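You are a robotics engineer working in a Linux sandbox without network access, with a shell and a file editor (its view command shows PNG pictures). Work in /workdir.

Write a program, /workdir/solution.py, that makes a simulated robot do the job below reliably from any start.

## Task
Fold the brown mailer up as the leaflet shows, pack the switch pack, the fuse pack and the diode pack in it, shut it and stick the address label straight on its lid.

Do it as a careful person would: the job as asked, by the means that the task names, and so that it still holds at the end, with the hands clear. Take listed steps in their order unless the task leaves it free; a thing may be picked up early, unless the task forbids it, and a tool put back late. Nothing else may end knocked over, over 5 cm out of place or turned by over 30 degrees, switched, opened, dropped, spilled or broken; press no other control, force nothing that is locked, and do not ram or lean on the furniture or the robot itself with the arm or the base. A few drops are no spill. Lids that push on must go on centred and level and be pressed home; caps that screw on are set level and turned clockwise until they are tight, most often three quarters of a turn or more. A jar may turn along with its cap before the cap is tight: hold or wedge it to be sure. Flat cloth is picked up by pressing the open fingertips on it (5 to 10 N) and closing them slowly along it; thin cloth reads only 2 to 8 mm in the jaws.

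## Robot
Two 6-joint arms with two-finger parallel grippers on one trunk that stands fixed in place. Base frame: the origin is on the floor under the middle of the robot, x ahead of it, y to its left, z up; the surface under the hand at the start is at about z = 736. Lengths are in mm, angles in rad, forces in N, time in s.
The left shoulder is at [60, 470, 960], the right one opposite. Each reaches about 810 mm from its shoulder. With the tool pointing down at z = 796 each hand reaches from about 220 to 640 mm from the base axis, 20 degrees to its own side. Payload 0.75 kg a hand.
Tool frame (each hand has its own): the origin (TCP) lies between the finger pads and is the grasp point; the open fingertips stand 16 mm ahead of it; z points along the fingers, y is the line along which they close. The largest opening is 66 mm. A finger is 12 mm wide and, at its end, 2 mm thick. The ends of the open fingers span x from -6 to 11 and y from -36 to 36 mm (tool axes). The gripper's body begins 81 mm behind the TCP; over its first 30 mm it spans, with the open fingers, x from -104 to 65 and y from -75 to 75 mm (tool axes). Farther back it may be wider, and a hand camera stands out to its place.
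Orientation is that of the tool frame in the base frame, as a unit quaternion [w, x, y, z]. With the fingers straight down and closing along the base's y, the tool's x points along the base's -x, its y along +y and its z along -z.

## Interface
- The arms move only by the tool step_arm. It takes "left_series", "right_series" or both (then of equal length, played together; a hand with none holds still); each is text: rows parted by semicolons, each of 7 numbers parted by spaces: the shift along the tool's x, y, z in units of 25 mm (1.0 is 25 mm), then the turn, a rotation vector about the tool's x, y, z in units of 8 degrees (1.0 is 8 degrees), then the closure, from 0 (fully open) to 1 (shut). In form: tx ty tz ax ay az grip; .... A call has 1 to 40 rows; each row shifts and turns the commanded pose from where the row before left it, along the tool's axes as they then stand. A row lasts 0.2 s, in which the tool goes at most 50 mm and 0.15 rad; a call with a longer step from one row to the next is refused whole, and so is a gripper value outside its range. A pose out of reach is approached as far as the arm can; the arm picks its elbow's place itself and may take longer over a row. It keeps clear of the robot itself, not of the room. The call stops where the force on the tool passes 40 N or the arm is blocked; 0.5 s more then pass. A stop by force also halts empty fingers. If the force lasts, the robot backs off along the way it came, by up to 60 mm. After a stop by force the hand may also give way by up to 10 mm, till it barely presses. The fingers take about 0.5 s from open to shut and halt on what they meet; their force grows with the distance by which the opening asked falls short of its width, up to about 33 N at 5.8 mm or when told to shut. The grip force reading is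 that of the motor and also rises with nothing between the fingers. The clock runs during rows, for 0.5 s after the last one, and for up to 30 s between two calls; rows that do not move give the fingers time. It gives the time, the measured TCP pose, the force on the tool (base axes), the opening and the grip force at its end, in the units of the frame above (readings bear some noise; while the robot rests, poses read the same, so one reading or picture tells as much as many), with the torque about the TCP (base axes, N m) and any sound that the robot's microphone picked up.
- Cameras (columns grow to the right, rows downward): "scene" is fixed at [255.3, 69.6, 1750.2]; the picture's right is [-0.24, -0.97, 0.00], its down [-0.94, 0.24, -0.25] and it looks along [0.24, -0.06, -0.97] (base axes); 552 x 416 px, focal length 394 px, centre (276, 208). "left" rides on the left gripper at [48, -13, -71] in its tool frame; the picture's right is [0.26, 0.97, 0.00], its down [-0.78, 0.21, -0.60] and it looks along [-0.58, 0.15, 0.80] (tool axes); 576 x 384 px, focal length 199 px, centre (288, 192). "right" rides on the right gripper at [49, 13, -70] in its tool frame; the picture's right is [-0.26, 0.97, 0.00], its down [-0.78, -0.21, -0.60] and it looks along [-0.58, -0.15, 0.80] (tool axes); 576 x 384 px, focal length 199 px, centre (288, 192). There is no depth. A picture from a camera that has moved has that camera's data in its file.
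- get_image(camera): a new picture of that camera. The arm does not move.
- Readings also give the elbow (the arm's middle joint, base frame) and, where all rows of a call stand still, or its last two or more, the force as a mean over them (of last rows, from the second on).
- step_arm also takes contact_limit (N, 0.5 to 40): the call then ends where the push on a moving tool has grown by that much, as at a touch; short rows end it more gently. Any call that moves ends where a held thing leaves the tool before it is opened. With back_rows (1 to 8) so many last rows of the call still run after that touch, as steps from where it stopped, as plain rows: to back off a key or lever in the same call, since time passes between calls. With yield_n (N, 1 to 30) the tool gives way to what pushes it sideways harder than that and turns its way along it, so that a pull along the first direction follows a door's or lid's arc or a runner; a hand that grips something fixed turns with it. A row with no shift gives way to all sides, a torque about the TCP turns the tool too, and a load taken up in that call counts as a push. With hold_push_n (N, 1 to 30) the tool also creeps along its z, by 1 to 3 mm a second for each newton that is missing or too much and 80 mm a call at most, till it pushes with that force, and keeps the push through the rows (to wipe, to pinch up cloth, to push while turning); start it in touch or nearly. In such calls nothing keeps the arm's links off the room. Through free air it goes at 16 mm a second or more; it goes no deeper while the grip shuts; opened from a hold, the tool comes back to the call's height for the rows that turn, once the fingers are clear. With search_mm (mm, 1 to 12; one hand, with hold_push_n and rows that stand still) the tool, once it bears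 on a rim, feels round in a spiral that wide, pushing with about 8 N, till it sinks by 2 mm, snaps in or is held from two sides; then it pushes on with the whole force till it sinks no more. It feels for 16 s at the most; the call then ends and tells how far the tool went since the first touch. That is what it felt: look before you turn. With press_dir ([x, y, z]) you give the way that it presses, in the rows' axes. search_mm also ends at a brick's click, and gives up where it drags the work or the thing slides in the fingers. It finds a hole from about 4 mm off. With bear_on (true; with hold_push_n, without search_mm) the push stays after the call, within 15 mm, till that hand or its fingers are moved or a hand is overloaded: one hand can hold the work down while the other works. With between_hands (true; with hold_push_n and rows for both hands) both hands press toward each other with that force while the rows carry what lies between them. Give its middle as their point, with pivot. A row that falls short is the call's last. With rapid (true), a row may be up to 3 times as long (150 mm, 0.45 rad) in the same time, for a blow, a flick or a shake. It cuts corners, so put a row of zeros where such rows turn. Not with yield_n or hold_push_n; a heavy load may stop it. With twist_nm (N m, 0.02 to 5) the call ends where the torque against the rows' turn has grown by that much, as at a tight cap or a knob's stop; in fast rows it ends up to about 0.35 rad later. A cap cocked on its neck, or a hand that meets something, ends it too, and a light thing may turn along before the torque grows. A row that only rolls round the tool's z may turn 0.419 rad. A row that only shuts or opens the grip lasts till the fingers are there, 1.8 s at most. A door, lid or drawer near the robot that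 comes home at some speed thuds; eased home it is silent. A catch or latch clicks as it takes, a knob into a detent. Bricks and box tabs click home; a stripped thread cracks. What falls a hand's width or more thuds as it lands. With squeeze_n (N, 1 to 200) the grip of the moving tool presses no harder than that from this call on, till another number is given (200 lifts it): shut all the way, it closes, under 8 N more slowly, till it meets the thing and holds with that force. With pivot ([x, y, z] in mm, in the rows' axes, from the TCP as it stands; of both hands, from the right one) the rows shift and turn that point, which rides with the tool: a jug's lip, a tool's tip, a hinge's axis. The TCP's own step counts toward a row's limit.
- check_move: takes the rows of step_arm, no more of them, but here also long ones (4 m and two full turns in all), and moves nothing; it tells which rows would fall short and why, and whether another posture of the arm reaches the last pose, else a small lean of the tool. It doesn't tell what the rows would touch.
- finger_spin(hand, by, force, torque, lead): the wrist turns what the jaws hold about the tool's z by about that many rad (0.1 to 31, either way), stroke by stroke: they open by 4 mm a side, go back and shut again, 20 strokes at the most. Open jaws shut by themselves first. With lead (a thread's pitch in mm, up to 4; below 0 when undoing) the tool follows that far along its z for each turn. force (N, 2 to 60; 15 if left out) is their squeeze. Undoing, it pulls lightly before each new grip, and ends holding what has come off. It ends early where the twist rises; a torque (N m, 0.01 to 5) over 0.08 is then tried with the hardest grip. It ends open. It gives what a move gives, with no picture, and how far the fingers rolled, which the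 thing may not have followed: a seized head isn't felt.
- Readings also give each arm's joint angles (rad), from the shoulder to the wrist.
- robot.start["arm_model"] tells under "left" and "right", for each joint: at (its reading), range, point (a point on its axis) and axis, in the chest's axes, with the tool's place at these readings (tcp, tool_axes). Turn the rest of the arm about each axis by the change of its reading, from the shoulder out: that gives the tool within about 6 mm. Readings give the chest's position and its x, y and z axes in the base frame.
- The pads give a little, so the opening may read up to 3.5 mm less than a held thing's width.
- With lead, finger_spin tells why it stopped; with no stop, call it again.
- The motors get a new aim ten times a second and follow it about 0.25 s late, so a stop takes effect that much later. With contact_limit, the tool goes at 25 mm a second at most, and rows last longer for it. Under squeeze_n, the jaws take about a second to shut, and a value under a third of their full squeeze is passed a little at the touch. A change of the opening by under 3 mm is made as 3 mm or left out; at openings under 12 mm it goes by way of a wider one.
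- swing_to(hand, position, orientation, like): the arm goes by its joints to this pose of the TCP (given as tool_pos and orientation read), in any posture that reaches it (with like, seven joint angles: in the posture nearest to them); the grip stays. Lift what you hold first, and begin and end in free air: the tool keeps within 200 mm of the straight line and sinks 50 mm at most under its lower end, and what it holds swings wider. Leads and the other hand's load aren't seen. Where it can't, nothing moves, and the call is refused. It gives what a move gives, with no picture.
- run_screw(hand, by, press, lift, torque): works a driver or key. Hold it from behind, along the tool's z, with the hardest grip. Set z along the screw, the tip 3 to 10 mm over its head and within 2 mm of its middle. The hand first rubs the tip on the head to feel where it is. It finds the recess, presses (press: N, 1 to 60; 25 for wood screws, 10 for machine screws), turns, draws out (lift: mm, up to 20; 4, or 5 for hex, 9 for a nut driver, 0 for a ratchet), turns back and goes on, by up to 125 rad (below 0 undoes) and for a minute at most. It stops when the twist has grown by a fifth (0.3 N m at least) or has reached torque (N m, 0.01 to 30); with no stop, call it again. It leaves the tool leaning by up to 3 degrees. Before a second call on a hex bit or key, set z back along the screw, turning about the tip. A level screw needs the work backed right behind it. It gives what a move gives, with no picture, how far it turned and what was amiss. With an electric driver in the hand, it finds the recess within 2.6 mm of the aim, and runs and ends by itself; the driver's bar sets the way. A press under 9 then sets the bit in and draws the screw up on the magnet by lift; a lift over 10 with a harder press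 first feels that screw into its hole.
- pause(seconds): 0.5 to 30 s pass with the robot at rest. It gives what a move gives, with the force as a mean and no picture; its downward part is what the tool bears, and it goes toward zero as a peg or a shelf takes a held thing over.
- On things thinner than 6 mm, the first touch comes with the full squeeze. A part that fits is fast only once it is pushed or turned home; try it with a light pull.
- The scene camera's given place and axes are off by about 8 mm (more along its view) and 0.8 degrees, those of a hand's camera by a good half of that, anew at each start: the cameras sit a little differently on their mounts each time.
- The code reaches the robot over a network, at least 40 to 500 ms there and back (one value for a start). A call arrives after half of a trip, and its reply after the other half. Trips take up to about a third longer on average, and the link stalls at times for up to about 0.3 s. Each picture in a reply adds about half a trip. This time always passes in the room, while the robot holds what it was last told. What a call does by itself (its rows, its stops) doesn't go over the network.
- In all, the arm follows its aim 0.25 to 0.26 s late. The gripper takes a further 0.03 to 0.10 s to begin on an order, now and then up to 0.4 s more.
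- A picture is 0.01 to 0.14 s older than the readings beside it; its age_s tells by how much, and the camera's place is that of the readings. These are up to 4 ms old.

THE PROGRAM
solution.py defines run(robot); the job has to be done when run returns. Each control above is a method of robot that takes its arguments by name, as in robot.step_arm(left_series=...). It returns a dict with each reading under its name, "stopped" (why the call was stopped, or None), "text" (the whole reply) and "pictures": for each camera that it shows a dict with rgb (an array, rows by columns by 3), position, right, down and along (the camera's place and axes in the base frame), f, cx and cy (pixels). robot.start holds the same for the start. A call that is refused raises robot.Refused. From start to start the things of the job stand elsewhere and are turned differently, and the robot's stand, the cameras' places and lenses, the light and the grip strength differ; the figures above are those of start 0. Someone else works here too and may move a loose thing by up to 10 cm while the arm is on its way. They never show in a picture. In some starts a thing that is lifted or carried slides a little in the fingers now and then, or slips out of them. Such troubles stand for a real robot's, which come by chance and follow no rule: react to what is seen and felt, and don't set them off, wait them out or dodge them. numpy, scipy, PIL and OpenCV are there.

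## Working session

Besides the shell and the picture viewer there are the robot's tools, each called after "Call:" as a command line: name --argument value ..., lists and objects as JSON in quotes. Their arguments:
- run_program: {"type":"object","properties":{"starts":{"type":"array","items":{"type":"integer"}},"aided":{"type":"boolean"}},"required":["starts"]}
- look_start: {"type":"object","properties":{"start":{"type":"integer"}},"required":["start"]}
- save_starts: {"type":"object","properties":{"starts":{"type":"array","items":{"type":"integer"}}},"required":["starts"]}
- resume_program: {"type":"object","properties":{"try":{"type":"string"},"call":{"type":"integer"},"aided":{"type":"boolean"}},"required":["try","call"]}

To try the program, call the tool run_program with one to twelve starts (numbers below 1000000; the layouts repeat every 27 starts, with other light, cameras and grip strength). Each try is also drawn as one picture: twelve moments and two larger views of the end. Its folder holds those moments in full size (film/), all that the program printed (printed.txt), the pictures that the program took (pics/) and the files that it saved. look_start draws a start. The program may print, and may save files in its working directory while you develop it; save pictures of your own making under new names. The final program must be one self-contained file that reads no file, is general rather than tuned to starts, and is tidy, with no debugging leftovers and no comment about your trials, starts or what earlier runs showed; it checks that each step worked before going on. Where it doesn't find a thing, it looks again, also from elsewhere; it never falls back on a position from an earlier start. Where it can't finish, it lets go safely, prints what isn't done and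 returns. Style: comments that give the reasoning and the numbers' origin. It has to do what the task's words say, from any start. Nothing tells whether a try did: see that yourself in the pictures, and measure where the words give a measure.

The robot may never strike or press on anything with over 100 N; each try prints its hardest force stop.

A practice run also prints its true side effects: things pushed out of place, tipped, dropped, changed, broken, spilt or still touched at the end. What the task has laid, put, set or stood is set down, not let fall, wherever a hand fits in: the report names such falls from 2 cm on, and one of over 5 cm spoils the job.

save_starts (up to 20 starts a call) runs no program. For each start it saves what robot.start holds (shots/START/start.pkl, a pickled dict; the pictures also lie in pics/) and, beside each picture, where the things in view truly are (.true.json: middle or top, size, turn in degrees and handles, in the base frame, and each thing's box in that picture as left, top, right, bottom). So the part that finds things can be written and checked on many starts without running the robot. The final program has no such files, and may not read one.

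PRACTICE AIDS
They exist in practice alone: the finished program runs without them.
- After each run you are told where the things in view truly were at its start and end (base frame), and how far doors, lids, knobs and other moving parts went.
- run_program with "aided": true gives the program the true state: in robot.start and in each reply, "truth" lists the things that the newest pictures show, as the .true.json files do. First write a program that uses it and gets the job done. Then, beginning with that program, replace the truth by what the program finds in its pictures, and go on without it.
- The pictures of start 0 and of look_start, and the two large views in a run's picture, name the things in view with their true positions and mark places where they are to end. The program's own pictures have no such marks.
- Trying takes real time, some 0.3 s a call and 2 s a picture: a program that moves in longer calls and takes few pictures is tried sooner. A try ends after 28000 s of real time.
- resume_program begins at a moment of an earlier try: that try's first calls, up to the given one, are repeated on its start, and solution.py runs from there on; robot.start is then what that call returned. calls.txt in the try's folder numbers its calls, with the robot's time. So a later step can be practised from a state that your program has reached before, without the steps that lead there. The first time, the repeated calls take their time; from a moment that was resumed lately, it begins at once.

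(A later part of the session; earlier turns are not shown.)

View /workdir/v/s.png

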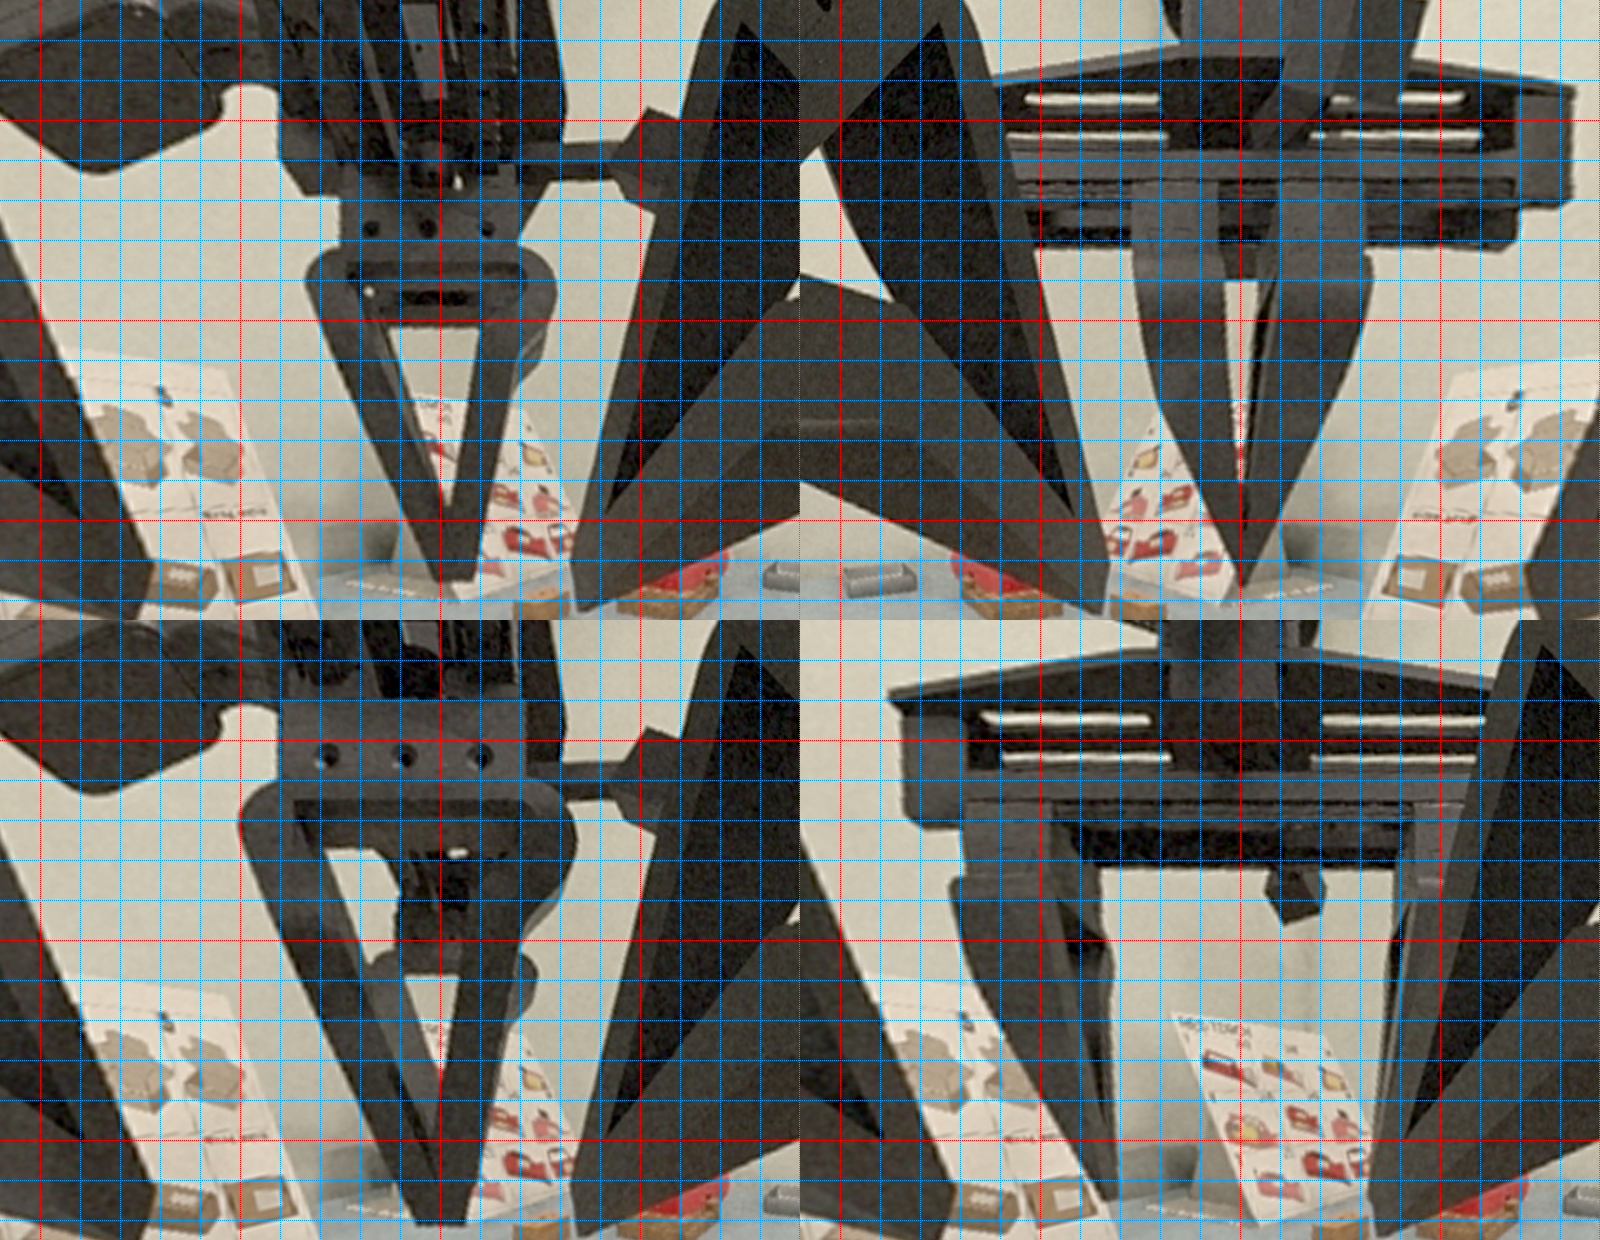

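```bash
mkdir -p /workdir/src && cd /workdir && cat > src/00_head.py <<'E'
"""Fold the brown mailer, pack it, shut it and label it.

Lengths are in mm and forces in N.  Joint angles are in rad, all other angles
in degrees.  A pose is a 4 x 4 matrix; most helpers also take stacks of them.
"""
import itertools
from collections import namedtuple

import cv2
import numpy as np
from scipy import ndimage, optimize, sparse
from scipy.spatial.transform import Rotation


class Setback(Exception):
    """A step went wrong in such a way that a new look and a new try may help."""


class GiveUp(Exception):
    """The job cannot be finished."""
E
cat > src/10_geometry.py <<'E'
# ---------------------------------------------------------------------------
# Geometry
# ---------------------------------------------------------------------------

X, Y, Z = np.eye(3)
LEVEL = np.array([1.0, 1.0, 0.0])


def norm(v):
    return np.linalg.norm(v, axis=-1)


def unit(v):
    v = np.asarray(v, float)
    return v / np.maximum(norm(v), 1e-12)[..., None]


def dot(a, b):
    return (np.asarray(a) * b).sum(-1)


def sind(angle):
    return np.sin(np.radians(angle))


def cosd(angle):
    return np.cos(np.radians(angle))


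def wrap(angle, period=360.0):
    return (angle + period / 2) % period - period / 2


def pose_of(axes=np.eye(3), origin=np.zeros(3)):
    axes, origin = np.asarray(axes, float), np.asarray(origin, float)
    pose = np.zeros(np.broadcast_shapes(axes.shape[:-2], origin.shape[:-1]) + (4, 4))
    pose[..., :3, :3], pose[..., :3, 3], pose[..., 3, 3] = axes, origin, 1
    return pose


def shift(offset):
    return pose_of(origin=offset)


def rotate(pose, vector):
    return np.einsum('...ij,...j->...i', pose[..., :3, :3], np.asarray(vector, float))


def apply(pose, point):
    return rotate(pose, point) + pose[..., :3, 3]


def inverse(pose):
    back = pose_of(np.swapaxes(pose[..., :3, :3], -1, -2))
    back[..., :3, 3] = -rotate(back, pose[..., :3, 3])
    return back


def turn(axis, angle, through=np.zeros(3)):
    """Rotation about a line."""
    k = np.cross(np.eye(3), axis)
    angle = np.asarray(angle, float)[..., None, None]
    pose = pose_of(np.eye(3) + sind(angle) * k + (1 - cosd(angle)) * (k @ k))
    pose[..., :3, 3] = through - rotate(pose, through)
    return pose


def nudge(twist):
    """The small motion given by a rotation vector (rad) and a shift."""
    return pose_of(Rotation.from_rotvec(twist[..., :3]).as_matrix(), twist[..., 3:])


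def twist_of(pose):
    return np.concatenate([Rotation.from_matrix(pose[..., :3, :3]).as_rotvec(), pose[..., :3, 3]], -1)


def lying(x, y, z, yaw):
    """The pose of a thing that lies level."""
    return shift(np.stack(np.broadcast_arrays(x, y, z), -1)) @ turn(Z, yaw)


def heading(vector):
    return np.degrees(np.arctan2(vector[..., 1], vector[..., 0]))


def yaw_of(pose):
    return heading(pose[..., :3, 0])


def between(a, b, share, point=np.zeros(3)):
    """Poses from a to b in which the given point of the body goes straight."""
    share = np.asarray(share, float)[:, None]
    axes = a @ nudge(share * twist_of(inverse(a) @ b))
    return placed(axes, point, (1 - share) * apply(a, point) + share * apply(b, point))


def placed(orientation, point, target):
    """The pose with this orientation that has the body's point at the target."""
    return pose_of(orientation[..., :3, :3], target - rotate(orientation, point))
E
cat > src/20_mailer.py <<'E'
# ---------------------------------------------------------------------------
# The mailer
# ---------------------------------------------------------------------------
# Its frame lies on the table under the middle of the bottom, with x along the
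# long side and y toward the lid.  The outlines are the die-cut shape of the
# flat blank in that frame.  Hinges lie halfway up the card, and their angles
# count from flat (0) toward the finished box (90).

CARD = 3.0
MID = CARD / 2

Panel = namedtuple('Panel', 'parent hinge outward outline')


def mirrored(half):
    return half + [(-x, y) for x, y in half[::-1] if x]


def die_cut():
    panels = {}

    def add(name, parent, hinge, outward, outline, flip=(1, 1)):
        outline = np.array(outline, float) * flip
        if cv2.contourArea(outline.astype(np.float32), True) < 0:
            outline = outline[::-1]
        panels[name] = Panel(parent, np.r_[np.multiply(hinge, flip), MID],
                             np.r_[np.multiply(outward, flip), 0.0], outline)

    add('bottom', None, (0, 0), (0, 1), mirrored([(83.2, -51.5), (83.2, 51.5)]))
    add('front wall', 'bottom', (0, -51.5), (0, -1),
        mirrored([(0, -103.3), (7.5, -106.2), (11.3, -114.3), (80, -114.3), (80, -51.5)]))
    add('back wall', 'bottom', (0, 51.5), (0, 1), mirrored([(80, 51.5), (80, 114.5)]))
    add('lid', 'back wall', (0, 114.5), (0, 1), mirrored([(72.3, 114.5), (72.3, 213.8)]))
    add('tuck', 'lid', (0, 213.8), (0, 1),
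        mirrored([(67.5, 213.8), (67.5, 251), (64.9, 261), (57.5, 268.3), (47.5, 271)]))
    for side, sx in (('right', 1), ('left', -1)):
        for end, sy in (('back', 1), ('front', -1)):
            add(f'{side} {end} ear', f'{end} wall', (80, 83), (1, 0),
                [(80, 54.8), (124.5, 54.8), (127.5, 58), (127.5, 96.5), (102.5, 111.2), (80, 112.5)], (sx, sy))
        add(f'{side} outer wall', 'bottom', (83.2, 0), (1, 0),
            [(83.2, -53), (146.4, -53), (146.4, 53), (83.2, 53)], (sx, 1))
        add(f'{side} wall top', f'{side} outer wall', (146.4, 0), (1, 0),
            [(146.4, -49.5), (153, -49.5), (153, 49.5), (146.4, 49.5)], (sx, 1))
        add(f'{side} inner wall', f'{side} wall top', (153, 0), (1, 0),
            [(153, -49), (215, -46), (215, 46), (153, 49)], (sx, 1))
        add(f'{side} wing', 'lid', (72.3, 163), (1, 0),
            [(72.3, 116.9), (88, 121.3), (98, 127), (112.3, 140.6), (125.9, 159.4), (125.9, 188.9),
             (72.3, 208.3)], (sx, 1))
    return panels


PANELS = die_cut()
NAMES = list(PANELS)


def hinge_axis(name):
    return np.cross(PANELS[name].outward, Z)


def carried_by(name):
    """The panel and all that hang on it."""
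    return [name] + [n for child in NAMES if PANELS[child].parent == name for n in carried_by(child)]


def edge_samples(spacing=4.0):
    """Points along every panel's outline: their panel, place and outward normal."""
    rows = []
    for index, panel in enumerate(PANELS.values()):
        for a, b in zip(panel.outline, np.roll(panel.outline, -1, 0)):
            count = int(norm(b - a) / spacing)
            along = unit(b - a)
            rows += [[index, *(a + (b - a) * (k + 1) / (count + 1)), MID, along[1], -along[0], 0]
                     for k in range(count)]
    rows = np.array(rows)
    return rows[:, 0].astype(int), rows[:, 1:4], rows[:, 4:]


def panel_chart(scale=2, reach=280):
    """A function that tells which panel a point of the flat blank is on (-1: none)."""
    chart = np.zeros((2 * reach * scale,) * 2, np.uint8)
    for index, panel in enumerate(PANELS.values()):
        cv2.fillPoly(chart, [np.rint((panel.outline + reach) * scale).astype(np.int32)], index + 1)

    def lookup(points):
        cell = np.clip(np.rint((points[..., :2] + reach) * scale), 0, len(chart) - 1).astype(int)
        return chart[cell[..., 1], cell[..., 0]].astype(int) - 1
    return lookup


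EDGE_PANEL, EDGE_POINT, EDGE_NORMAL = edge_samples()
panel_at = panel_chart()
PANEL_BOX = np.array([[np.r_[p.outline.min(0), 0], np.r_[p.outline.max(0), CARD]] for p in PANELS.values()])


class Mailer:
    """Where the mailer lies and how far each of its hinges is bent."""

    def __init__(self, pose=np.eye(4), angles=None):
        self.pose = pose
        self.angles = {**dict.fromkeys(NAMES, 0.0), **(angles or {})}
        self.frame = {None: pose}
        for name, panel in PANELS.items():
            self.frame[name] = self.frame[panel.parent] @ turn(hinge_axis(name), self.angles[name], panel.hinge)
        self.frames = np.array([self.frame[name] for name in NAMES])

    def at(self, pose):
        return Mailer(pose, self.angles)

    def bent(self, angles):
        return Mailer(self.pose, {**self.angles, **angles})

    def cast(self, eye, points):
        """For rays from the eye through the points: the first panel hit (-1: none)
        and how far behind the point that is."""
        back = inverse(self.frames)
        start = apply(back, eye)[:, None]
        ray = (points - eye) @ self.frames[:, :3, :3]
        share = (MID - start[..., 2]) / np.where(abs(ray[..., 2]) < 1e-9, 1e-9, ray[..., 2])
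        hit = panel_at(start + share[..., None] * ray) == np.arange(len(NAMES))[:, None]
        share = np.where(hit & (share > 0), share, np.inf)
        first = share.min(0)
        return np.where(first < np.inf, share.argmin(0), -1), (first - 1) * norm(points - eye)

    def distance(self, points, names=NAMES):
        """From each point to the nearest of these panels, each taken as its bounding slab."""
        nearest = np.full(points.shape[:-1], np.inf, np.float32)
        points = points.astype(np.float32)
        for name in names:
            low, high = PANEL_BOX[NAMES.index(name)]
            frame = (self.frame[name] @ shift((low + high) / 2)).astype(np.float32)
            beyond = np.maximum(abs((points - frame[:3, 3]) @ frame[:3, :3]) - np.float32((high - low) / 2), 0)
            nearest = np.minimum(nearest, np.einsum('...i,...i', beyond, beyond))
        return np.sqrt(nearest)
E
cat > src/30_kinematics.py <<'E'
# ---------------------------------------------------------------------------
# The arms' kinematics and shape
# ---------------------------------------------------------------------------
# Six joints: waist, shoulder, elbow, forearm roll, wrist pitch, tool roll.  At
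# zero the arm points straight up.  The lengths and the bend of the upper arm
# follow from the joints' places in robot.start["arm_model"].

UPPER_ARM, FOREARM, HAND = 305.85, 300.0, 199.7
UPPER_ARM_BEND = 0.19596
SHOULDER = {'left': np.array([60.0, 470.0, 960.0]), 'right': np.array([60.0, -470.0, 960.0])}
# The joints' ranges less a margin.  The wrist pitch stays well above zero and
# the elbow bent, because the robot's own solver loses its way at both.
JOINT_LOW = np.array([-2.6, -1.2, 0.3, -2.95, 0.3, -2.95])
JOINT_HIGH = np.array([2.6, 1.37, 2.7, 2.95, 2.1, 2.95])

OPEN = 66.0
# A fingertip is a chisel edge at this z of the tool, between these two x.
TIP_Z, TIP_X = 15.5, (-1.0, 8.5)
TIP = np.array([np.mean(TIP_X), 0.0, TIP_Z])


def link_frames(shoulder, q):
    """The frames of the six joints and, last, of the tool."""
    frames = [shift(shoulder)]
    for j, (axis, length) in enumerate(zip((Z, Y, Y, Z, Y, Z), (0, 0, UPPER_ARM, FOREARM, 0, 0))):
        frames.append(frames[-1] @ shift(length * Z) @ turn(axis, np.degrees(q[..., j])))
    return frames[1:] + [frames[-1] @ shift(HAND * Z)]


def forward(shoulder, q):
    return link_frames(shoulder, q)[-1]


def backward(shoulder, tool):
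    """Joints for a tool pose, elbow up and wrist pitch positive.  Out of reach,
    the elbow comes out straight, which is outside its allowed range."""
    wrist = apply(tool, -HAND * Z) - shoulder
    cos_elbow = np.clip((dot(wrist, wrist) - UPPER_ARM ** 2 - FOREARM ** 2) / (2 * UPPER_ARM * FOREARM), -1, 1)
    waist, elbow = np.arctan2(wrist[..., 1], wrist[..., 0]), np.arccos(cos_elbow)
    lift = (np.arctan2(norm(wrist[..., :2]), wrist[..., 2])
            - np.arctan2(FOREARM * np.sin(elbow), UPPER_ARM + FOREARM * cos_elbow))
    forearm = (turn(Z, np.degrees(waist)) @ turn(Y, np.degrees(lift + elbow)))[..., :3, :3]
    m = np.swapaxes(forearm, -1, -2) @ tool[..., :3, :3]
    return np.stack([waist, lift, elbow, np.arctan2(m[..., 1, 2], m[..., 0, 2]),
                     np.arccos(np.clip(m[..., 2, 2], -1, 1)), np.arctan2(m[..., 2, 1], -m[..., 2, 0])], -1)


def joint_margin(q):
    return np.minimum(q - JOINT_LOW, JOINT_HIGH - q).min(-1)
E
cat > src/40_vision.py <<'E'
# ---------------------------------------------------------------------------
# Seeing the mailer
# ---------------------------------------------------------------------------


def camera_pose(picture):
    axes = Rotation.from_matrix(np.c_[picture['right'], picture['down'], picture['along']])
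    return pose_of(axes.as_matrix(), picture['position'])


class View:
    """A picture, the pose of its camera and what its colours mean."""

    def __init__(self, picture, pose):
        self.pose = pose
        self.focal = picture['f']
        self.centre = np.array([picture['cx'], picture['cy']]) - 0.5
        self.rgb = cv2.GaussianBlur(np.asarray(picture['rgb'], np.float32), (0, 0), 0.6)
        self.grey = self.rgb.mean(2)
        red, green, blue = np.moveaxis(np.log(cv2.GaussianBlur(self.rgb, (0, 0), 0.8) + 4), 2, 0)
        # Colour ratios do not change in shadow.  Warmth is about 0.5 for the card,
        # 0 for the grey robot and -0.12 for the table; tint is near 0 for all three.
        self.warmth, self.tint = red - blue, green - (red + blue) / 2
        self.card = (abs(self.warmth - 0.55) < 0.22) & (abs(self.tint - 0.03) < 0.1) & (self.grey > 25)
        self.table = (abs(self.warmth + 0.13) < 0.15) & (green - red > 0.035) & (self.grey > 50)
        # This mix is zero on card however it is lit.  Being linear, it has its
        # steepest slope right on a blurred edge, which a ratio would not.
        self.not_card = self.rgb[..., 2] - 0.6 * self.rgb[..., 0]

    @property
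    def eye(self):
        return self.pose[:3, 3]

    def project(self, points):
        local = (points - self.eye) @ self.pose[:3, :3]
        return self.centre + self.focal * local[..., :2] / np.maximum(local[..., 2:], 1e-3)

    def ground(self, pixels, height):
        """Where the rays through these pixels reach that height."""
        pixels = (np.asarray(pixels, float) - self.centre) / self.focal
        ray = rotate(self.pose, np.concatenate([pixels, np.ones_like(pixels[..., :1])], -1))
        return self.eye + ray * (height - self.eye[2]) / np.minimum(ray[..., 2:], -1e-3)

    def sample(self, image, pixels, outside=0.0):
        return ndimage.map_coordinates(np.asarray(image, np.float32), [pixels[..., 1], pixels[..., 0]],
                                       order=1, cval=outside)


Edges = namedtuple('Edges', 'panel point pixel normal slope behind')


def visible_edges(view, mailer):
    """The panels' edges that the view should show.

    normal points out of the panel in the picture, slope is how the edge moves
    along it (px per mm) when its point moves, behind is the panel that shows
    beyond the edge (-1: none).
    """
    frames = mailer.frames[EDGE_PANEL]
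    middle, out, face = apply(frames, EDGE_POINT), rotate(frames, EDGE_NORMAL), frames[:, :3, 2]
    to_eye = unit(view.eye - middle)
    # Where the cut face shows, the outline is made by its far rim.
    point = middle - MID * face * np.sign(dot(face, to_eye) * dot(out, to_eye))[:, None]
    across = unit(np.cross(np.cross(face, out), to_eye))
    across *= np.sign(dot(across, out))[:, None]
    pixel = view.project(point)
    jacobian = np.stack([view.project(point + 0.01 * axis) - pixel for axis in (X, Y, Z)], -1) / 0.01
    tangent = unit(np.einsum('nij,nj->ni', jacobian, np.cross(face, out)))
    normal = tangent[:, ::-1] * [1, -1]
    slope = np.einsum('ni,nij->nj', normal, jacobian)
    sign = np.sign(dot(slope, across))[:, None]
    margin = MID + 2.5 / np.maximum(abs(dot(slope, across)), 0.05)
    _, covered = mailer.cast(view.eye, middle - out)
    behind, depth = mailer.cast(view.eye, middle + across * margin[:, None])
    keep = ((covered > -2) & (depth > -3 * margin) & (abs(dot(face, to_eye)) > 0.05)
            & (pixel > 3).all(1) & (pixel < 2 * view.centre - 3).all(1) & (dot(to_eye, view.pose[:3, 2]) < -0.3))
    return Edges(*(a[keep] for a in (EDGE_PANEL, point, pixel, normal * sign, slope * sign, behind)))


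def outline_offsets(view, mailer, reach):
    """The edges of card against table that are found within reach (px), and how far off they lie."""
    edges = visible_edges(view, mailer)
    edges = Edges(*(a[edges.behind < 0] for a in edges))
    steps = np.arange(-reach - 3, reach + 3.1, 0.5)
    line = edges.pixel[:, None] + edges.normal[:, None] * steps[:, None]
    value, card, table = (view.sample(image, line) for image in (view.not_card, view.card, view.table))
    rise = value[:, 8:-4] - value[:, 4:-8]
    proper = (card[:, :-12] + card[:, 2:-10] > 0.5) & (table[:, 12:] > 0.5)
    best = np.clip((rise * proper).argmax(1), 1, rise.shape[1] - 2)
    before, peak, after = (rise[np.arange(len(best)), best + k] for k in (-1, 0, 1))
    found = proper[np.arange(len(best)), best] & (peak > 8) & (peak >= np.maximum(before, after))
    offset = steps[6:-6][best] + 0.25 * (after - before) / np.maximum(2 * peak - before - after, 1e-6)
    return Edges(*(a[found] for a in edges)), offset[found]


def robust_step(jacobian, offset, scale, stiffness, drift):
    """One least-squares step that heeds outliers little.  The unknowns are held
    to their first values by the stiffness matrix and have drifted from them."""
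    step = np.zeros(len(drift))
    for _ in range(4):
        weight = EDGE_WEIGHT / (1 + ((offset - jacobian @ step) / scale) ** 2)
        information = jacobian.T @ (jacobian * weight[:, None])
        step = np.linalg.solve(information + stiffness, jacobian.T @ (weight * offset) - stiffness @ drift)
    return step, information


# Neighbouring edge points share their errors, so each counts as if it were good to 1 px only.
EDGE_WEIGHT = 1.0


def fit_camera(view, mailer, reaches=(14, 10, 6, 4, 2, 2)):
    """Move the view's camera until the mailer's outline fits.  Gives the information
    matrix of the camera's twist, the number of edge points that fit and their scatter."""
    stiffness = np.diag(np.repeat([0.05, 30.0], 3) ** -2)
    for reach in reaches:
        edges, offset = outline_offsets(view, mailer, reach)
        point, slope = apply(inverse(view.pose), edges.point), edges.slope @ view.pose[:3, :3]
        step, information = robust_step(-np.c_[np.cross(point, slope), slope], offset,
                                        reach / 5, stiffness, np.zeros(6))
        view.pose = view.pose @ nudge(step)
    return information, offset


def search(view, mailer, middle, spread, yaws, cell=5.0):
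    """Try the mailer's silhouette at all places within the spread of the middle
    and at all these yaws.  Gives the best pose and how well it matches (up to 1)."""
    height, half = mailer.pose[2, 3], int(330 / cell)
    ticks = cell * np.arange(-half - int(spread / cell), half + int(spread / cell) + 1)
    pixels = view.project(np.stack([*np.meshgrid(middle[0] + ticks, middle[1] + ticks),
                                    np.full((len(ticks),) * 2, height)], -1))
    evidence = view.sample(view.card, pixels) - view.sample(view.table, pixels)
    best = (-np.inf, None)
    for yaw in yaws:
        trial = mailer.at(lying(*middle[:2], height, yaw))
        shape = np.zeros((2 * half + 1,) * 2, np.uint8)
        for name, panel in PANELS.items():
            corners = apply(trial.frame[name], np.c_[panel.outline, np.full(len(panel.outline), MID)])
            corners = (view.ground(view.project(corners), height) - trial.pose[:3, 3])[:, :2]
            cv2.fillPoly(shape, [np.rint(np.clip(corners / cell, -999, 999) + half).astype(np.int32)], 1)
        # Card is expected inside the silhouette and table in a band round it.
        template = 2 * shape.astype(np.float32) - cv2.dilate(shape, np.ones((9, 9)))
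        _, score, _, corner = cv2.minMaxLoc(cv2.matchTemplate(evidence, template, cv2.TM_CCORR))
        score /= abs(template).sum()
        if score > best[0]:
            best = (score, shift([*ticks[np.add(corner, half)], 0]) @ trial.pose)
    return mailer.at(best[1]), best[0]
E
cat > build.py <<'E'
"""python3 build.py [devtail.py]: concatenates src/*.py into lib.py and, with a tail or 'final', solution.py"""
import glob,sys
text='\n\n'.join(open(f).read() for f in sorted(glob.glob('/workdir/src/*.py')))
open('/workdir/lib.py','w').write(text)
if len(sys.argv)>1:
    tail='' if sys.argv[1]=='final' else '\n\n'+open('/workdir/dev/hooks.py').read()+'\n\n'+''.join(open(f).read() for f in sys.argv[1:])
    compile(text+tail,'solution.py','exec'); open('/workdir/solution.py','w').write(text+tail)
E
cat > dev/t1.py <<'E'
import sys,pickle,time; sys.path.insert(0,'/workdir')
from lib import *
from tru import truth
np.set_printoptions(suppress=True,linewidth=200,precision=2)
out={}
for s in(7,2):
    m=truth(s)['brown mailer']; M=Mailer(lying(*m['centre'][:2],m['foot_top_z'][0],m['yaw']))
    L=[e for e in pickle.load(open(f'runs/005_start{s}/log.pkl','rb')) if 'cam' in e]
    for h in('right','left'):
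        D=[]; t=time.time(); allo=[]
        for e in L:
            if e['cam']!=h: continue
            v=View(e['pic'],camera_pose(e['pic'])); rd=e['read']; o=rd[h+'_orientation']
            T=pose_of(Rotation.from_quat([*o[1:],o[0]]).as_matrix(),rd[h+'_tool_pos']); mount=inverse(T)@v.pose
            f,sc=search(v,M,M.pose[:3,3],60,m['yaw']+np.arange(-8,9,2))
            v.pose=inverse(f.pose)@v.pose
            H,off=fit_camera(v,Mailer())
            q=backward(SHOULDER[h],T)
            D.append(dict(q=q,j=rd[h+'_joint angles'],C=v.pose,H=H,n=len(off),r=np.median(abs(off)),mean=np.median(off),sc=sc,mount=mount,pic=e['pic'],cmd=e['cmd'][h]))
        out[s,h]=D; print(s,h,round(time.time()-t,1),[(d['n'],round(float(d['r']),2),round(float(d['mean']),2),round(float(d['sc']),2)) for d in D][::4])
pickle.dump(out,open('dev/t1.pkl','wb'))
E
python3 build.py && python3 dev/t1.py
```

```text
7 right 2.4 [(1, 0.0, -0.0, 0.4), (0, nan, nan, 0.32), (3, 0.01, -0.0, 0.48), (3, 0.05, -0.02, 0.59), (2, 0.3, -0.3, 0.55), (0, nan, nan, 0.33), (0, nan, nan, 0.46), (0, nan, nan, 0.64), (0, nan, nan, 0.38), (4, 0.0, 0.0, 0.59), (4, 0.22, -0.18, 0.51), (5, 0.07, -0.04, 0.58)]
7 left 2.4 [(101, 0.21, 0.05, 0.55), (111, 0.19, 0.01, 0.66), (121, 0.09, -0.0, 0.76), (155, 0.11, 0.0, 0.65), (109, 0.11, -0.03, 0.65), (100, 0.21, -0.0, 0.56), (109, 0.14, 0.02, 0.66), (36, 0.08, -0.03, 0.31), (38, 0.07, -0.0, 0.48), (95, 0.1, -0.0, 0.55), (87, 0.16, 0.0, 0.59), (100, 0.09, 0.0, 0.6)]
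2 right 2.3 [(1, 0.0, 0.0, 0.47), (35, 0.12, -0.0, 0.64), (8, 0.13, -0.03, 0.63), (26, 0.09, -0.0, 0.41), (54, 0.07, -0.01, 0.65), (22, 0.07, -0.01, 0.37), (59, 0.12, -0.02, 0.64), (0, nan, nan, 0.44), (46, 0.12, 0.0, 0.63), (35, 0.18, 0.08, 0.58), (31, 0.06, -0.05, 0.59), (9, 0.04, -0.0, 0.59)]
2 left 2.3 [(238, 0.14, -0.01, 0.66), (300, 0.11, 0.01, 0.74), (249, 0.13, -0.01, 0.69), (280, 0.13, 0.01, 0.69), (154, 0.12, 0.01, 0.6), (170, 0.11, -0.01, 0.54), (226, 0.09, -0.0, 0.75), (304, 0.11, -0.01, 0.77), (196, 0.11, 0.02, 0.56), (281, 0.12, 0.01, 0.72), (253, 0.12, 0.01, 0.55), (243, 0.09, -0.0, 0.68)]
numpy/_core/fromnumeric.py:3860: RuntimeWarning: Mean of empty slice.
  return _methods._mean(a, axis=axis, dtype=dtype,
numpy/_core/_methods.py:144: RuntimeWarning: invalid value encountered in scalar divide
  ret = ret.dtype.type(ret / rcount)
```

```bash
cd /workdir && cat > dev/col.py <<'E'
import sys,glob; sys.path.insert(0,'/workdir')
from tru import *
from lib import *
np.set_printoptions(suppress=True,linewidth=200,precision=3)
A=[]
for s in sorted(int(p.split('/')[1]) for p in glob.glob('shots/*')):
    st=pickle.load(open(f'shots/{s}/start.pkl','rb')); m=truth(s)['brown mailer']; M=Mailer(lying(*m['centre'][:2],m['foot_top_z'][0],m['yaw']))
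    for c in('scene','right','left'):
        v=View(st['pictures'][c],camera_pose(st['pictures'][c])); mask=np.zeros(v.grey.shape,np.uint8)
        for n,p in PANELS.items(): cv2.fillPoly(mask,[np.clip(v.project(apply(M.frame[n],np.c_[p.outline,0*p.outline[:,0]])),-3000,3000).astype(np.int32)],1)
        ring=(cv2.dilate(mask,np.ones((41,41)))>0)&(mask==0); card=(mask>0)&(v.warmth>.3)&(v.grey>60)
        if card.sum()<500: continue
        g=np.median(v.grey[card]); tab=ring&(v.warmth<.1)&(v.grey>.8*g)
        A.append([s,np.median(v.warmth[card]),np.median(v.tint[card]),g,np.median(v.warmth[tab]),np.median(v.tint[tab]),np.median(v.grey[tab]),*np.subtract(*np.percentile(np.c_[v.warmth[tab],v.tint[tab],],[84,16],axis=0))/2,np.median(v.warmth[v.grey<.55*g]),np.median(v.tint[v.grey<.55*g])])
A=np.array(A); print(len(A)); print(np.percentile(A,[0,5,50,95,100],axis=0)); print(np.percentile(np.c_[A[:,1]-A[:,4],A[:,2]-A[:,5],A[:,6]/A[:,3],A[:,9]-A[:,4],A[:,10]-A[:,5]],[0,5,50,95,100],axis=0))
ims=[]
for s in(4,5,6):
    st=pickle.load(open(f'shots/{s}/start.pkl','rb')); v=View(st['pictures']['scene'],np.eye(4))
    ims.append(np.vstack([st['pictures']['scene']['rgb'][...,::-1],cv2.applyColorMap(np.clip((v.warmth+.25)*255,0,255).astype(np.uint8),cv2.COLORMAP_TURBO),cv2.applyColorMap(np.clip((v.tint+.1)*1200,0,255).astype(np.uint8),cv2.COLORMAP_TURBO)]))
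cv2.imwrite('v/s.png',np.hstack(ims))
E
python3 dev/col.py
```

```text
95
[[  0.      0.417   0.04   81.099  -0.195   0.012 110.58    0.008   0.002   0.003  -0.017]
 [  1.      0.455   0.049  98.841  -0.162   0.016 118.468   0.009   0.003   0.047  -0.004]
 [ 16.      0.567   0.07  129.65   -0.066   0.038 141.128   0.015   0.006   0.164   0.033]
 [ 54.      0.645   0.096 160.831   0.014   0.061 178.662   0.026   0.009   0.259   0.066]
 [ 58.      0.724   0.104 168.16    0.093   0.066 209.57    0.06    0.026   0.36    0.084]]
[[ 0.591  0.022  1.02   0.148 -0.036]
 [ 0.599  0.025  1.039  0.183 -0.031]
 [ 0.628  0.032  1.096  0.224 -0.004]
 [ 0.644  0.039  1.292  0.269  0.013]
 [ 0.661  0.043  1.519  0.282  0.024]]
```

View /workdir/v/s.png

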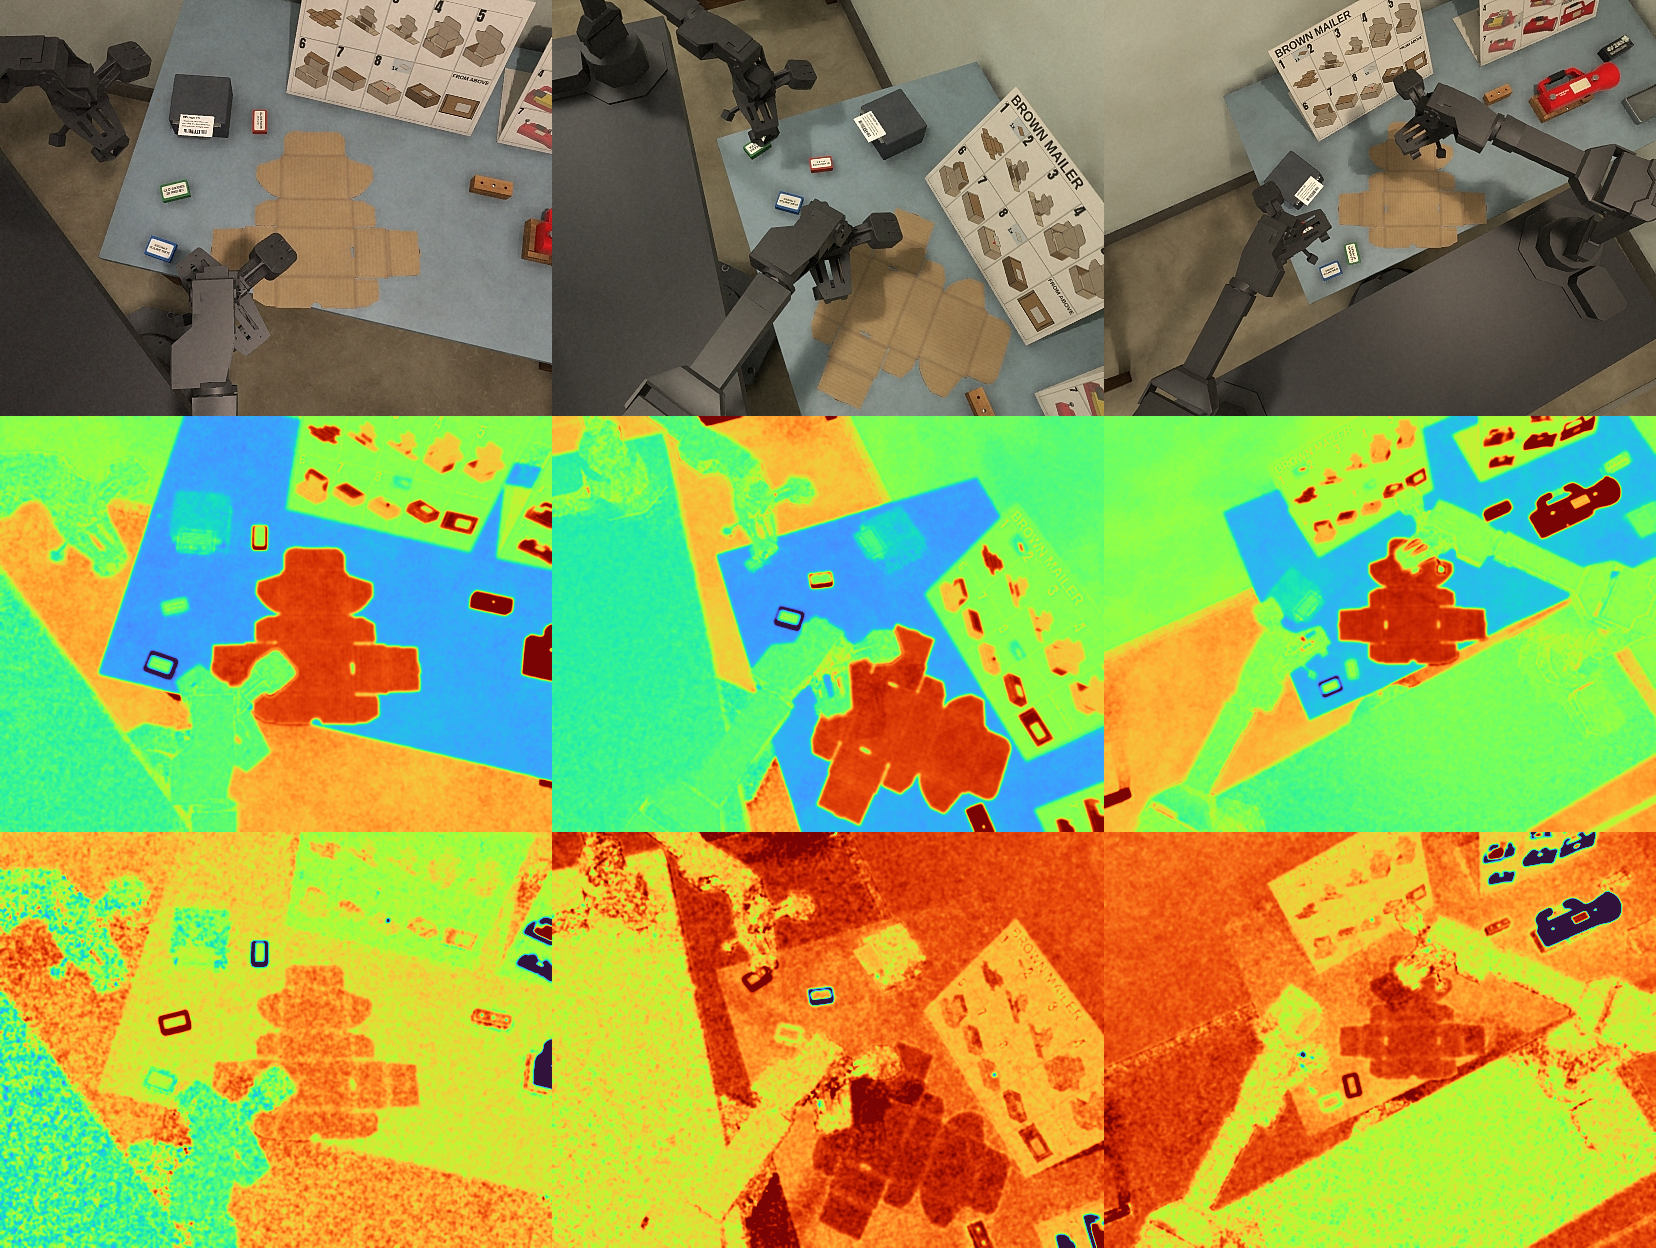

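```bash
cd /workdir && python3 - <<'E'
import re
p='src/40_vision.py'; s=open(p).read()
a=s.index('class View:'); b=s.index('    @property')
s=s[:a]+'''def table_colour(picture):
    """The table is the coldest large surface in the room; it serves as the grey card."""
    rgb = cv2.GaussianBlur(np.asarray(picture['rgb'], np.float32), (0, 0), 1.5).reshape(-1, 3)
    rgb = rgb[rgb.min(1) > 55]
    warmth = np.log(rgb[:, 0] / rgb[:, 2])
    usual = np.percentile(warmth, 6)
    for _ in range(3):
        like = abs(warmth - usual) < 0.05
        usual = np.median(warmth[like])
    return np.median(rgb[like], 0)


class View:
    """A picture, the pose of its camera and what its colours mean.
    Colours are divided by the table's, which takes out the camera's cast."""

    def __init__(self, picture, pose, table):
        self.pose = pose
        self.focal = picture['f']
        self.centre = np.array([picture['cx'], picture['cy']]) - 0.5
        self.rgb = cv2.GaussianBlur(np.asarray(picture['rgb'], np.float32), (0, 0), 0.6) / table
        self.grey = self.rgb.mean(2)
        red, green, blue = np.moveaxis(np.log(cv2.GaussianBlur(self.rgb, (0, 0), 0.6) + 0.02), 2, 0)
        # Colour ratios hardly change in shadow.  Warmth is 0 for the table, 0.12 for
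        # the feeder, 0.22 for the robot, 0.5 for the floor and 0.63 for the card.
        self.warmth, self.tint = red - blue, green - (red + blue) / 2
        self.card = (abs(self.warmth - 0.7) < 0.2) & (abs(self.tint - 0.03) < 0.08) & (self.grey > 0.2)
        self.table = (abs(self.warmth) < 0.11) & (abs(self.tint) < 0.07) & (self.grey > 0.4)
        # This mix is zero on card however it is lit, and 1 on the table.  Being linear,
        # it has its steepest slope right on a blurred edge, which a ratio would not.
        self.not_card = (self.rgb[..., 2] - 0.52 * self.rgb[..., 0]) / 0.48

'''+s[b:]
s=s.replace('(peak > 8)','(peak > 0.12)')
open(p,'w').write(s)
E
sed -i "s/v=View(e\['pic'\],camera_pose(e\['pic'\]));/v=View(e['pic'],camera_pose(e['pic']),table_colour(e['pic'])); allo.append(table_colour(e['pic']));/; s/out\[s,h\]=D;/out[s,h]=D; print(np.percentile(allo,[0,50,100],axis=0).tolist(),np.ptp(np.log(np.array(allo)[:,0]\/np.array(allo)[:,2])));/" dev/t1.py
cat > dev/t2.py <<'E'
import sys,pickle,time; sys.path.insert(0,'/workdir')
from lib import *
from tru import truth
np.set_printoptions(suppress=True,linewidth=200,precision=2)
out=pickle.load(open('dev/t1.pkl','rb'))
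def solve(D,sig,m,noise=(.0015,.4)):
    # D: {hand: list}
    A={h:(np.array([d['q'] for d in D[h]]),np.array([d['C'] for d in D[h]]),np.array([np.linalg.cholesky(np.linalg.inv(np.linalg.inv(d['H']+1e-6*np.eye(6))+np.diag(np.repeat(noise,3)**2))).T for d in D[h]]),np.mean([d['mount'] for d in D[h]],0)) for h in D}
    def split(x): return lying(*x[:4]),{h:x[4+18*i:22+18*i]*sig for i,h in enumerate(D)}
    def res(x):
        M,P=split(x); r=[]
        for h,(q,C,W,mount) in A.items():
            cam=tool(h,P[h],q)@mount@nudge(P[h][6:12]); r.append(np.einsum('nij,nj->ni',W,twist_of(inverse(M@C)@cam)).ravel())
        return np.concatenate(r+[x[4:]])
    r=optimize.least_squares(res,np.r_[m['centre'][:2],740,m['yaw'],np.zeros(18*len(D))],loss='soft_l1',f_scale=2)
    return split(r.x)+(np.sqrt(np.mean(r.fun[:-18*len(D)]**2)),)
def tool(h,p,q): return shift(SHOULDER[h])@nudge(p[12:])@forward(np.zeros(3),q+p[:6])
if __name__=='__main__':
  for s in(7,2):
    m=truth(s)['brown mailer']; print(s,m['centre'],m['yaw'],m['foot_top_z'])
    D={h:[d for d in out[s,h] if d['n']>60 and d['j'][5]>0] for h in('left','right')}
    for base in(1e-6,1):
        sig=np.r_[[.03]*6,[.008]*3,[4]*3,[.005*base]*3,[3*base]*3]
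        for DD in(D,{'left':D['left']},{'right':D['right']}):
            M,P,r=solve(DD,sig,m); print(' base',base,M[:3,3],round(yaw_of(M),2),'rms',round(r,2))
            for h in DD: print('    ',h,len(DD[h]),(P[h]*np.r_[[1000]*9,[1]*3,[1000]*3,[1]*3]).round(1))
E
python3 build.py && python3 dev/t1.py && python3 dev/t2.py
```

```text
[[112.10660552978516, 114.99044799804688, 108.21914672851562], [133.93138122558594, 137.1765899658203, 129.02142333984375], [152.44708251953125, 156.88316345214844, 149.518798828125]] 0.02772331
7 right 3.5 [(176, 0.12, -0.01, 0.33), (162, 0.16, 0.0, 0.38), (148, 0.18, 0.04, 0.48), (210, 0.16, -0.02, 0.65), (251, 0.19, 0.01, 0.63), (161, 0.25, 0.1, 0.35), (218, 0.19, 0.02, 0.48), (232, 0.2, 0.03, 0.67), (156, 0.11, 0.02, 0.39), (227, 0.2, -0.0, 0.64), (178, 0.13, -0.01, 0.55), (238, 0.14, -0.0, 0.67)]
[[111.83446502685547, 116.380859375, 110.91654968261719], [125.69786071777344, 131.04644775390625, 124.65727996826172], [143.24929809570312, 150.7876739501953, 144.6392059326172]] 0.029589426
7 left 3.6 [(239, 0.16, 0.03, 0.52), (277, 0.19, 0.02, 0.65), (296, 0.11, 0.04, 0.78), (263, 0.15, 0.01, 0.64), (264, 0.14, -0.02, 0.64), (253, 0.2, -0.01, 0.51), (264, 0.18, 0.02, 0.64), (128, 0.15, -0.02, 0.33), (156, 0.12, 0.02, 0.48), (284, 0.14, 0.02, 0.56), (180, 0.17, 0.03, 0.57), (297, 0.13, 0.0, 0.6)]
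[[100.75004577636719, 105.90833282470703, 100.25018310546875], [116.00367736816406, 120.63036346435547, 113.44788360595703], [137.39552307128906, 141.3331756591797, 134.26361083984375]] 0.030969895
2 right 3.5 [(183, 0.13, -0.01, 0.49), (201, 0.13, 0.0, 0.66), (276, 0.17, 0.03, 0.72), (155, 0.16, 0.01, 0.43), (203, 0.11, 0.03, 0.65), (129, 0.2, 0.03, 0.39), (217, 0.16, -0.01, 0.64), (136, 0.09, -0.01, 0.5), (192, 0.15, 0.02, 0.62), (191, 0.14, 0.01, 0.59), (212, 0.1, 0.01, 0.6), (210, 0.09, -0.01, 0.64)]
[[105.75180053710938, 117.4608383178711, 117.30763244628906], [125.51162719726562, 138.69686889648438, 138.26168823242188], [158.40823364257812, 173.05091857910156, 173.6288604736328]] 0.059018455
2 left 3.5 [(236, 0.14, 0.0, 0.67), (303, 0.11, 0.01, 0.75), (252, 0.14, -0.01, 0.68), (282, 0.14, 0.01, 0.69), (157, 0.14, 0.02, 0.6), (170, 0.11, -0.01, 0.53), (229, 0.1, -0.0, 0.75), (306, 0.11, -0.01, 0.78), (195, 0.11, 0.02, 0.56), (282, 0.12, 0.01, 0.73), (255, 0.13, 0.01, 0.54), (248, 0.09, -0.0, 0.69)]
7 [351.0, -141.0, 742.0] -96.0 [741.0, 744.0]
 base 1e-06 [ 353.32 -141.12  742.42] -96.39 rms 1.01
     left 45 [ -0.2  -5.9   5.1 -13.  -26.8  29.8  -5.1  -0.    1.4   4.2  -2.7  -5.3   0.    0.   -0.   -0.    0.    0. ]
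     right 45 [-27.2  -7.6   3.5  67.6   0.9  35.9  -4.8   1.9   4.1   0.6  -1.5  -6.3   0.    0.   -0.    0.   -0.    0. ]
 base 1e-06 [ 354.7  -142.75  740.95] -96.19 rms 0.62
     left 45 [ -0.   -1.7  -0.  -12.7 -27.6  26.7  -4.8  -0.1   1.2   4.2  -3.2  -4.3   0.    0.    0.    0.    0.    0. ]
 base 1e-06 [ 344.9  -132.19  741.04] -95.14 rms 1.06
     right 45 [-0.  -4.6  1.2 68.2 -0.7 40.6 -4.6  1.6  4.1  0.8 -1.8 -5.7  0.   0.  -0.  -0.   0.   0. ]
 base 1 [ 353.11 -141.14  740.43] -96.37 rms 0.59
     left 45 [ -1.7  -3.6  -0.1 -11.7 -27.6  28.   -4.7   0.2   1.5   4.1  -3.2  -4.2   0.7   3.1  -0.   -0.3   2.2  -0.2]
     right 45 [-23.7  -6.3   1.   63.1  -1.   39.7  -4.9   0.7   3.3   0.9  -2.4  -5.1   4.2   6.5  -0.6   0.3  -2.2   0.2]
 base 1 [ 354.43 -142.81  740.59] -96.27 rms 0.57
     left 45 [  0.   -3.6  -0.1 -11.7 -27.7  27.9  -4.7   0.2   1.5   4.1  -3.2  -4.2   0.7   3.1   0.   -0.    0.    0. ]
 base 1 [ 344.7  -131.93  740.24] -94.97 rms 0.61
     right 45 [ 0.1 -6.3  1.  63.2 -1.  39.7 -4.9  0.7  3.3  0.9 -2.4 -5.1  4.   6.6  0.  -0.  -0.  -0. ]
2 [334.0, -116.0, 747.0] -86.0 [746.0, 749.0]
 base 1e-06 [ 329.51 -116.42  746.76] -85.69 rms 0.75
     left 45 [-13.5  -2.1   0.3  26.5  11.7 -33.3  -6.1   7.7   3.9  -6.2  -3.4  -3.3  -0.    0.    0.    0.   -0.    0. ]
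     right 45 [-2.5  2.1 -7.6  9.1 33.  17.  -3.3 -0.7  1.  -0.3 -2.5  0.5  0.  -0.   0.  -0.   0.   0. ]
 base 1e-06 [ 337.17 -112.46  747.23] -84.94 rms 0.61
     left 45 [ -0.   -3.3   1.4  26.5  12.  -33.   -6.1   7.7   3.9  -6.2  -3.3  -3.4   0.   -0.   -0.   -0.    0.    0. ]
 base 1e-06 [ 328.55 -115.86  746.69] -85.51 rms 0.87
     right 45 [ 0.   2.  -7.3  9.1 32.9 16.5 -3.4 -0.7  1.  -0.3 -2.5  0.5 -0.   0.  -0.  -0.   0.   0. ]
 base 1 [ 330.07 -116.35  746.51] -85.68 rms 0.59
     left 45 [-11.1  -6.2   1.1  27.9  12.1 -31.8  -6.1   8.1   4.2  -6.3  -3.4  -3.2   1.5   4.1  -0.3  -0.2  -0.7  -0.3]
     right 45 [-4.4 -3.1 -7.3  6.1 33.  16.  -3.5 -1.1  0.6 -0.3 -2.8  0.8 -0.2  6.9 -0.1  0.2  0.7  0.3]
 base 1 [ 336.92 -112.46  746.86] -85.02 rms 0.53
     left 45 [  0.   -6.3   1.1  27.9  12.1 -31.8  -6.1   8.1   4.2  -6.3  -3.4  -3.2   1.4   4.1   0.   -0.    0.    0. ]
 base 1 [ 328.3  -115.87  746.18] -85.42 rms 0.64
     right 45 [-0.  -3.1 -7.3  6.1 33.  16.  -3.5 -1.1  0.6 -0.3 -2.8  0.9 -0.3  6.9 -0.   0.  -0.  -0. ]
```

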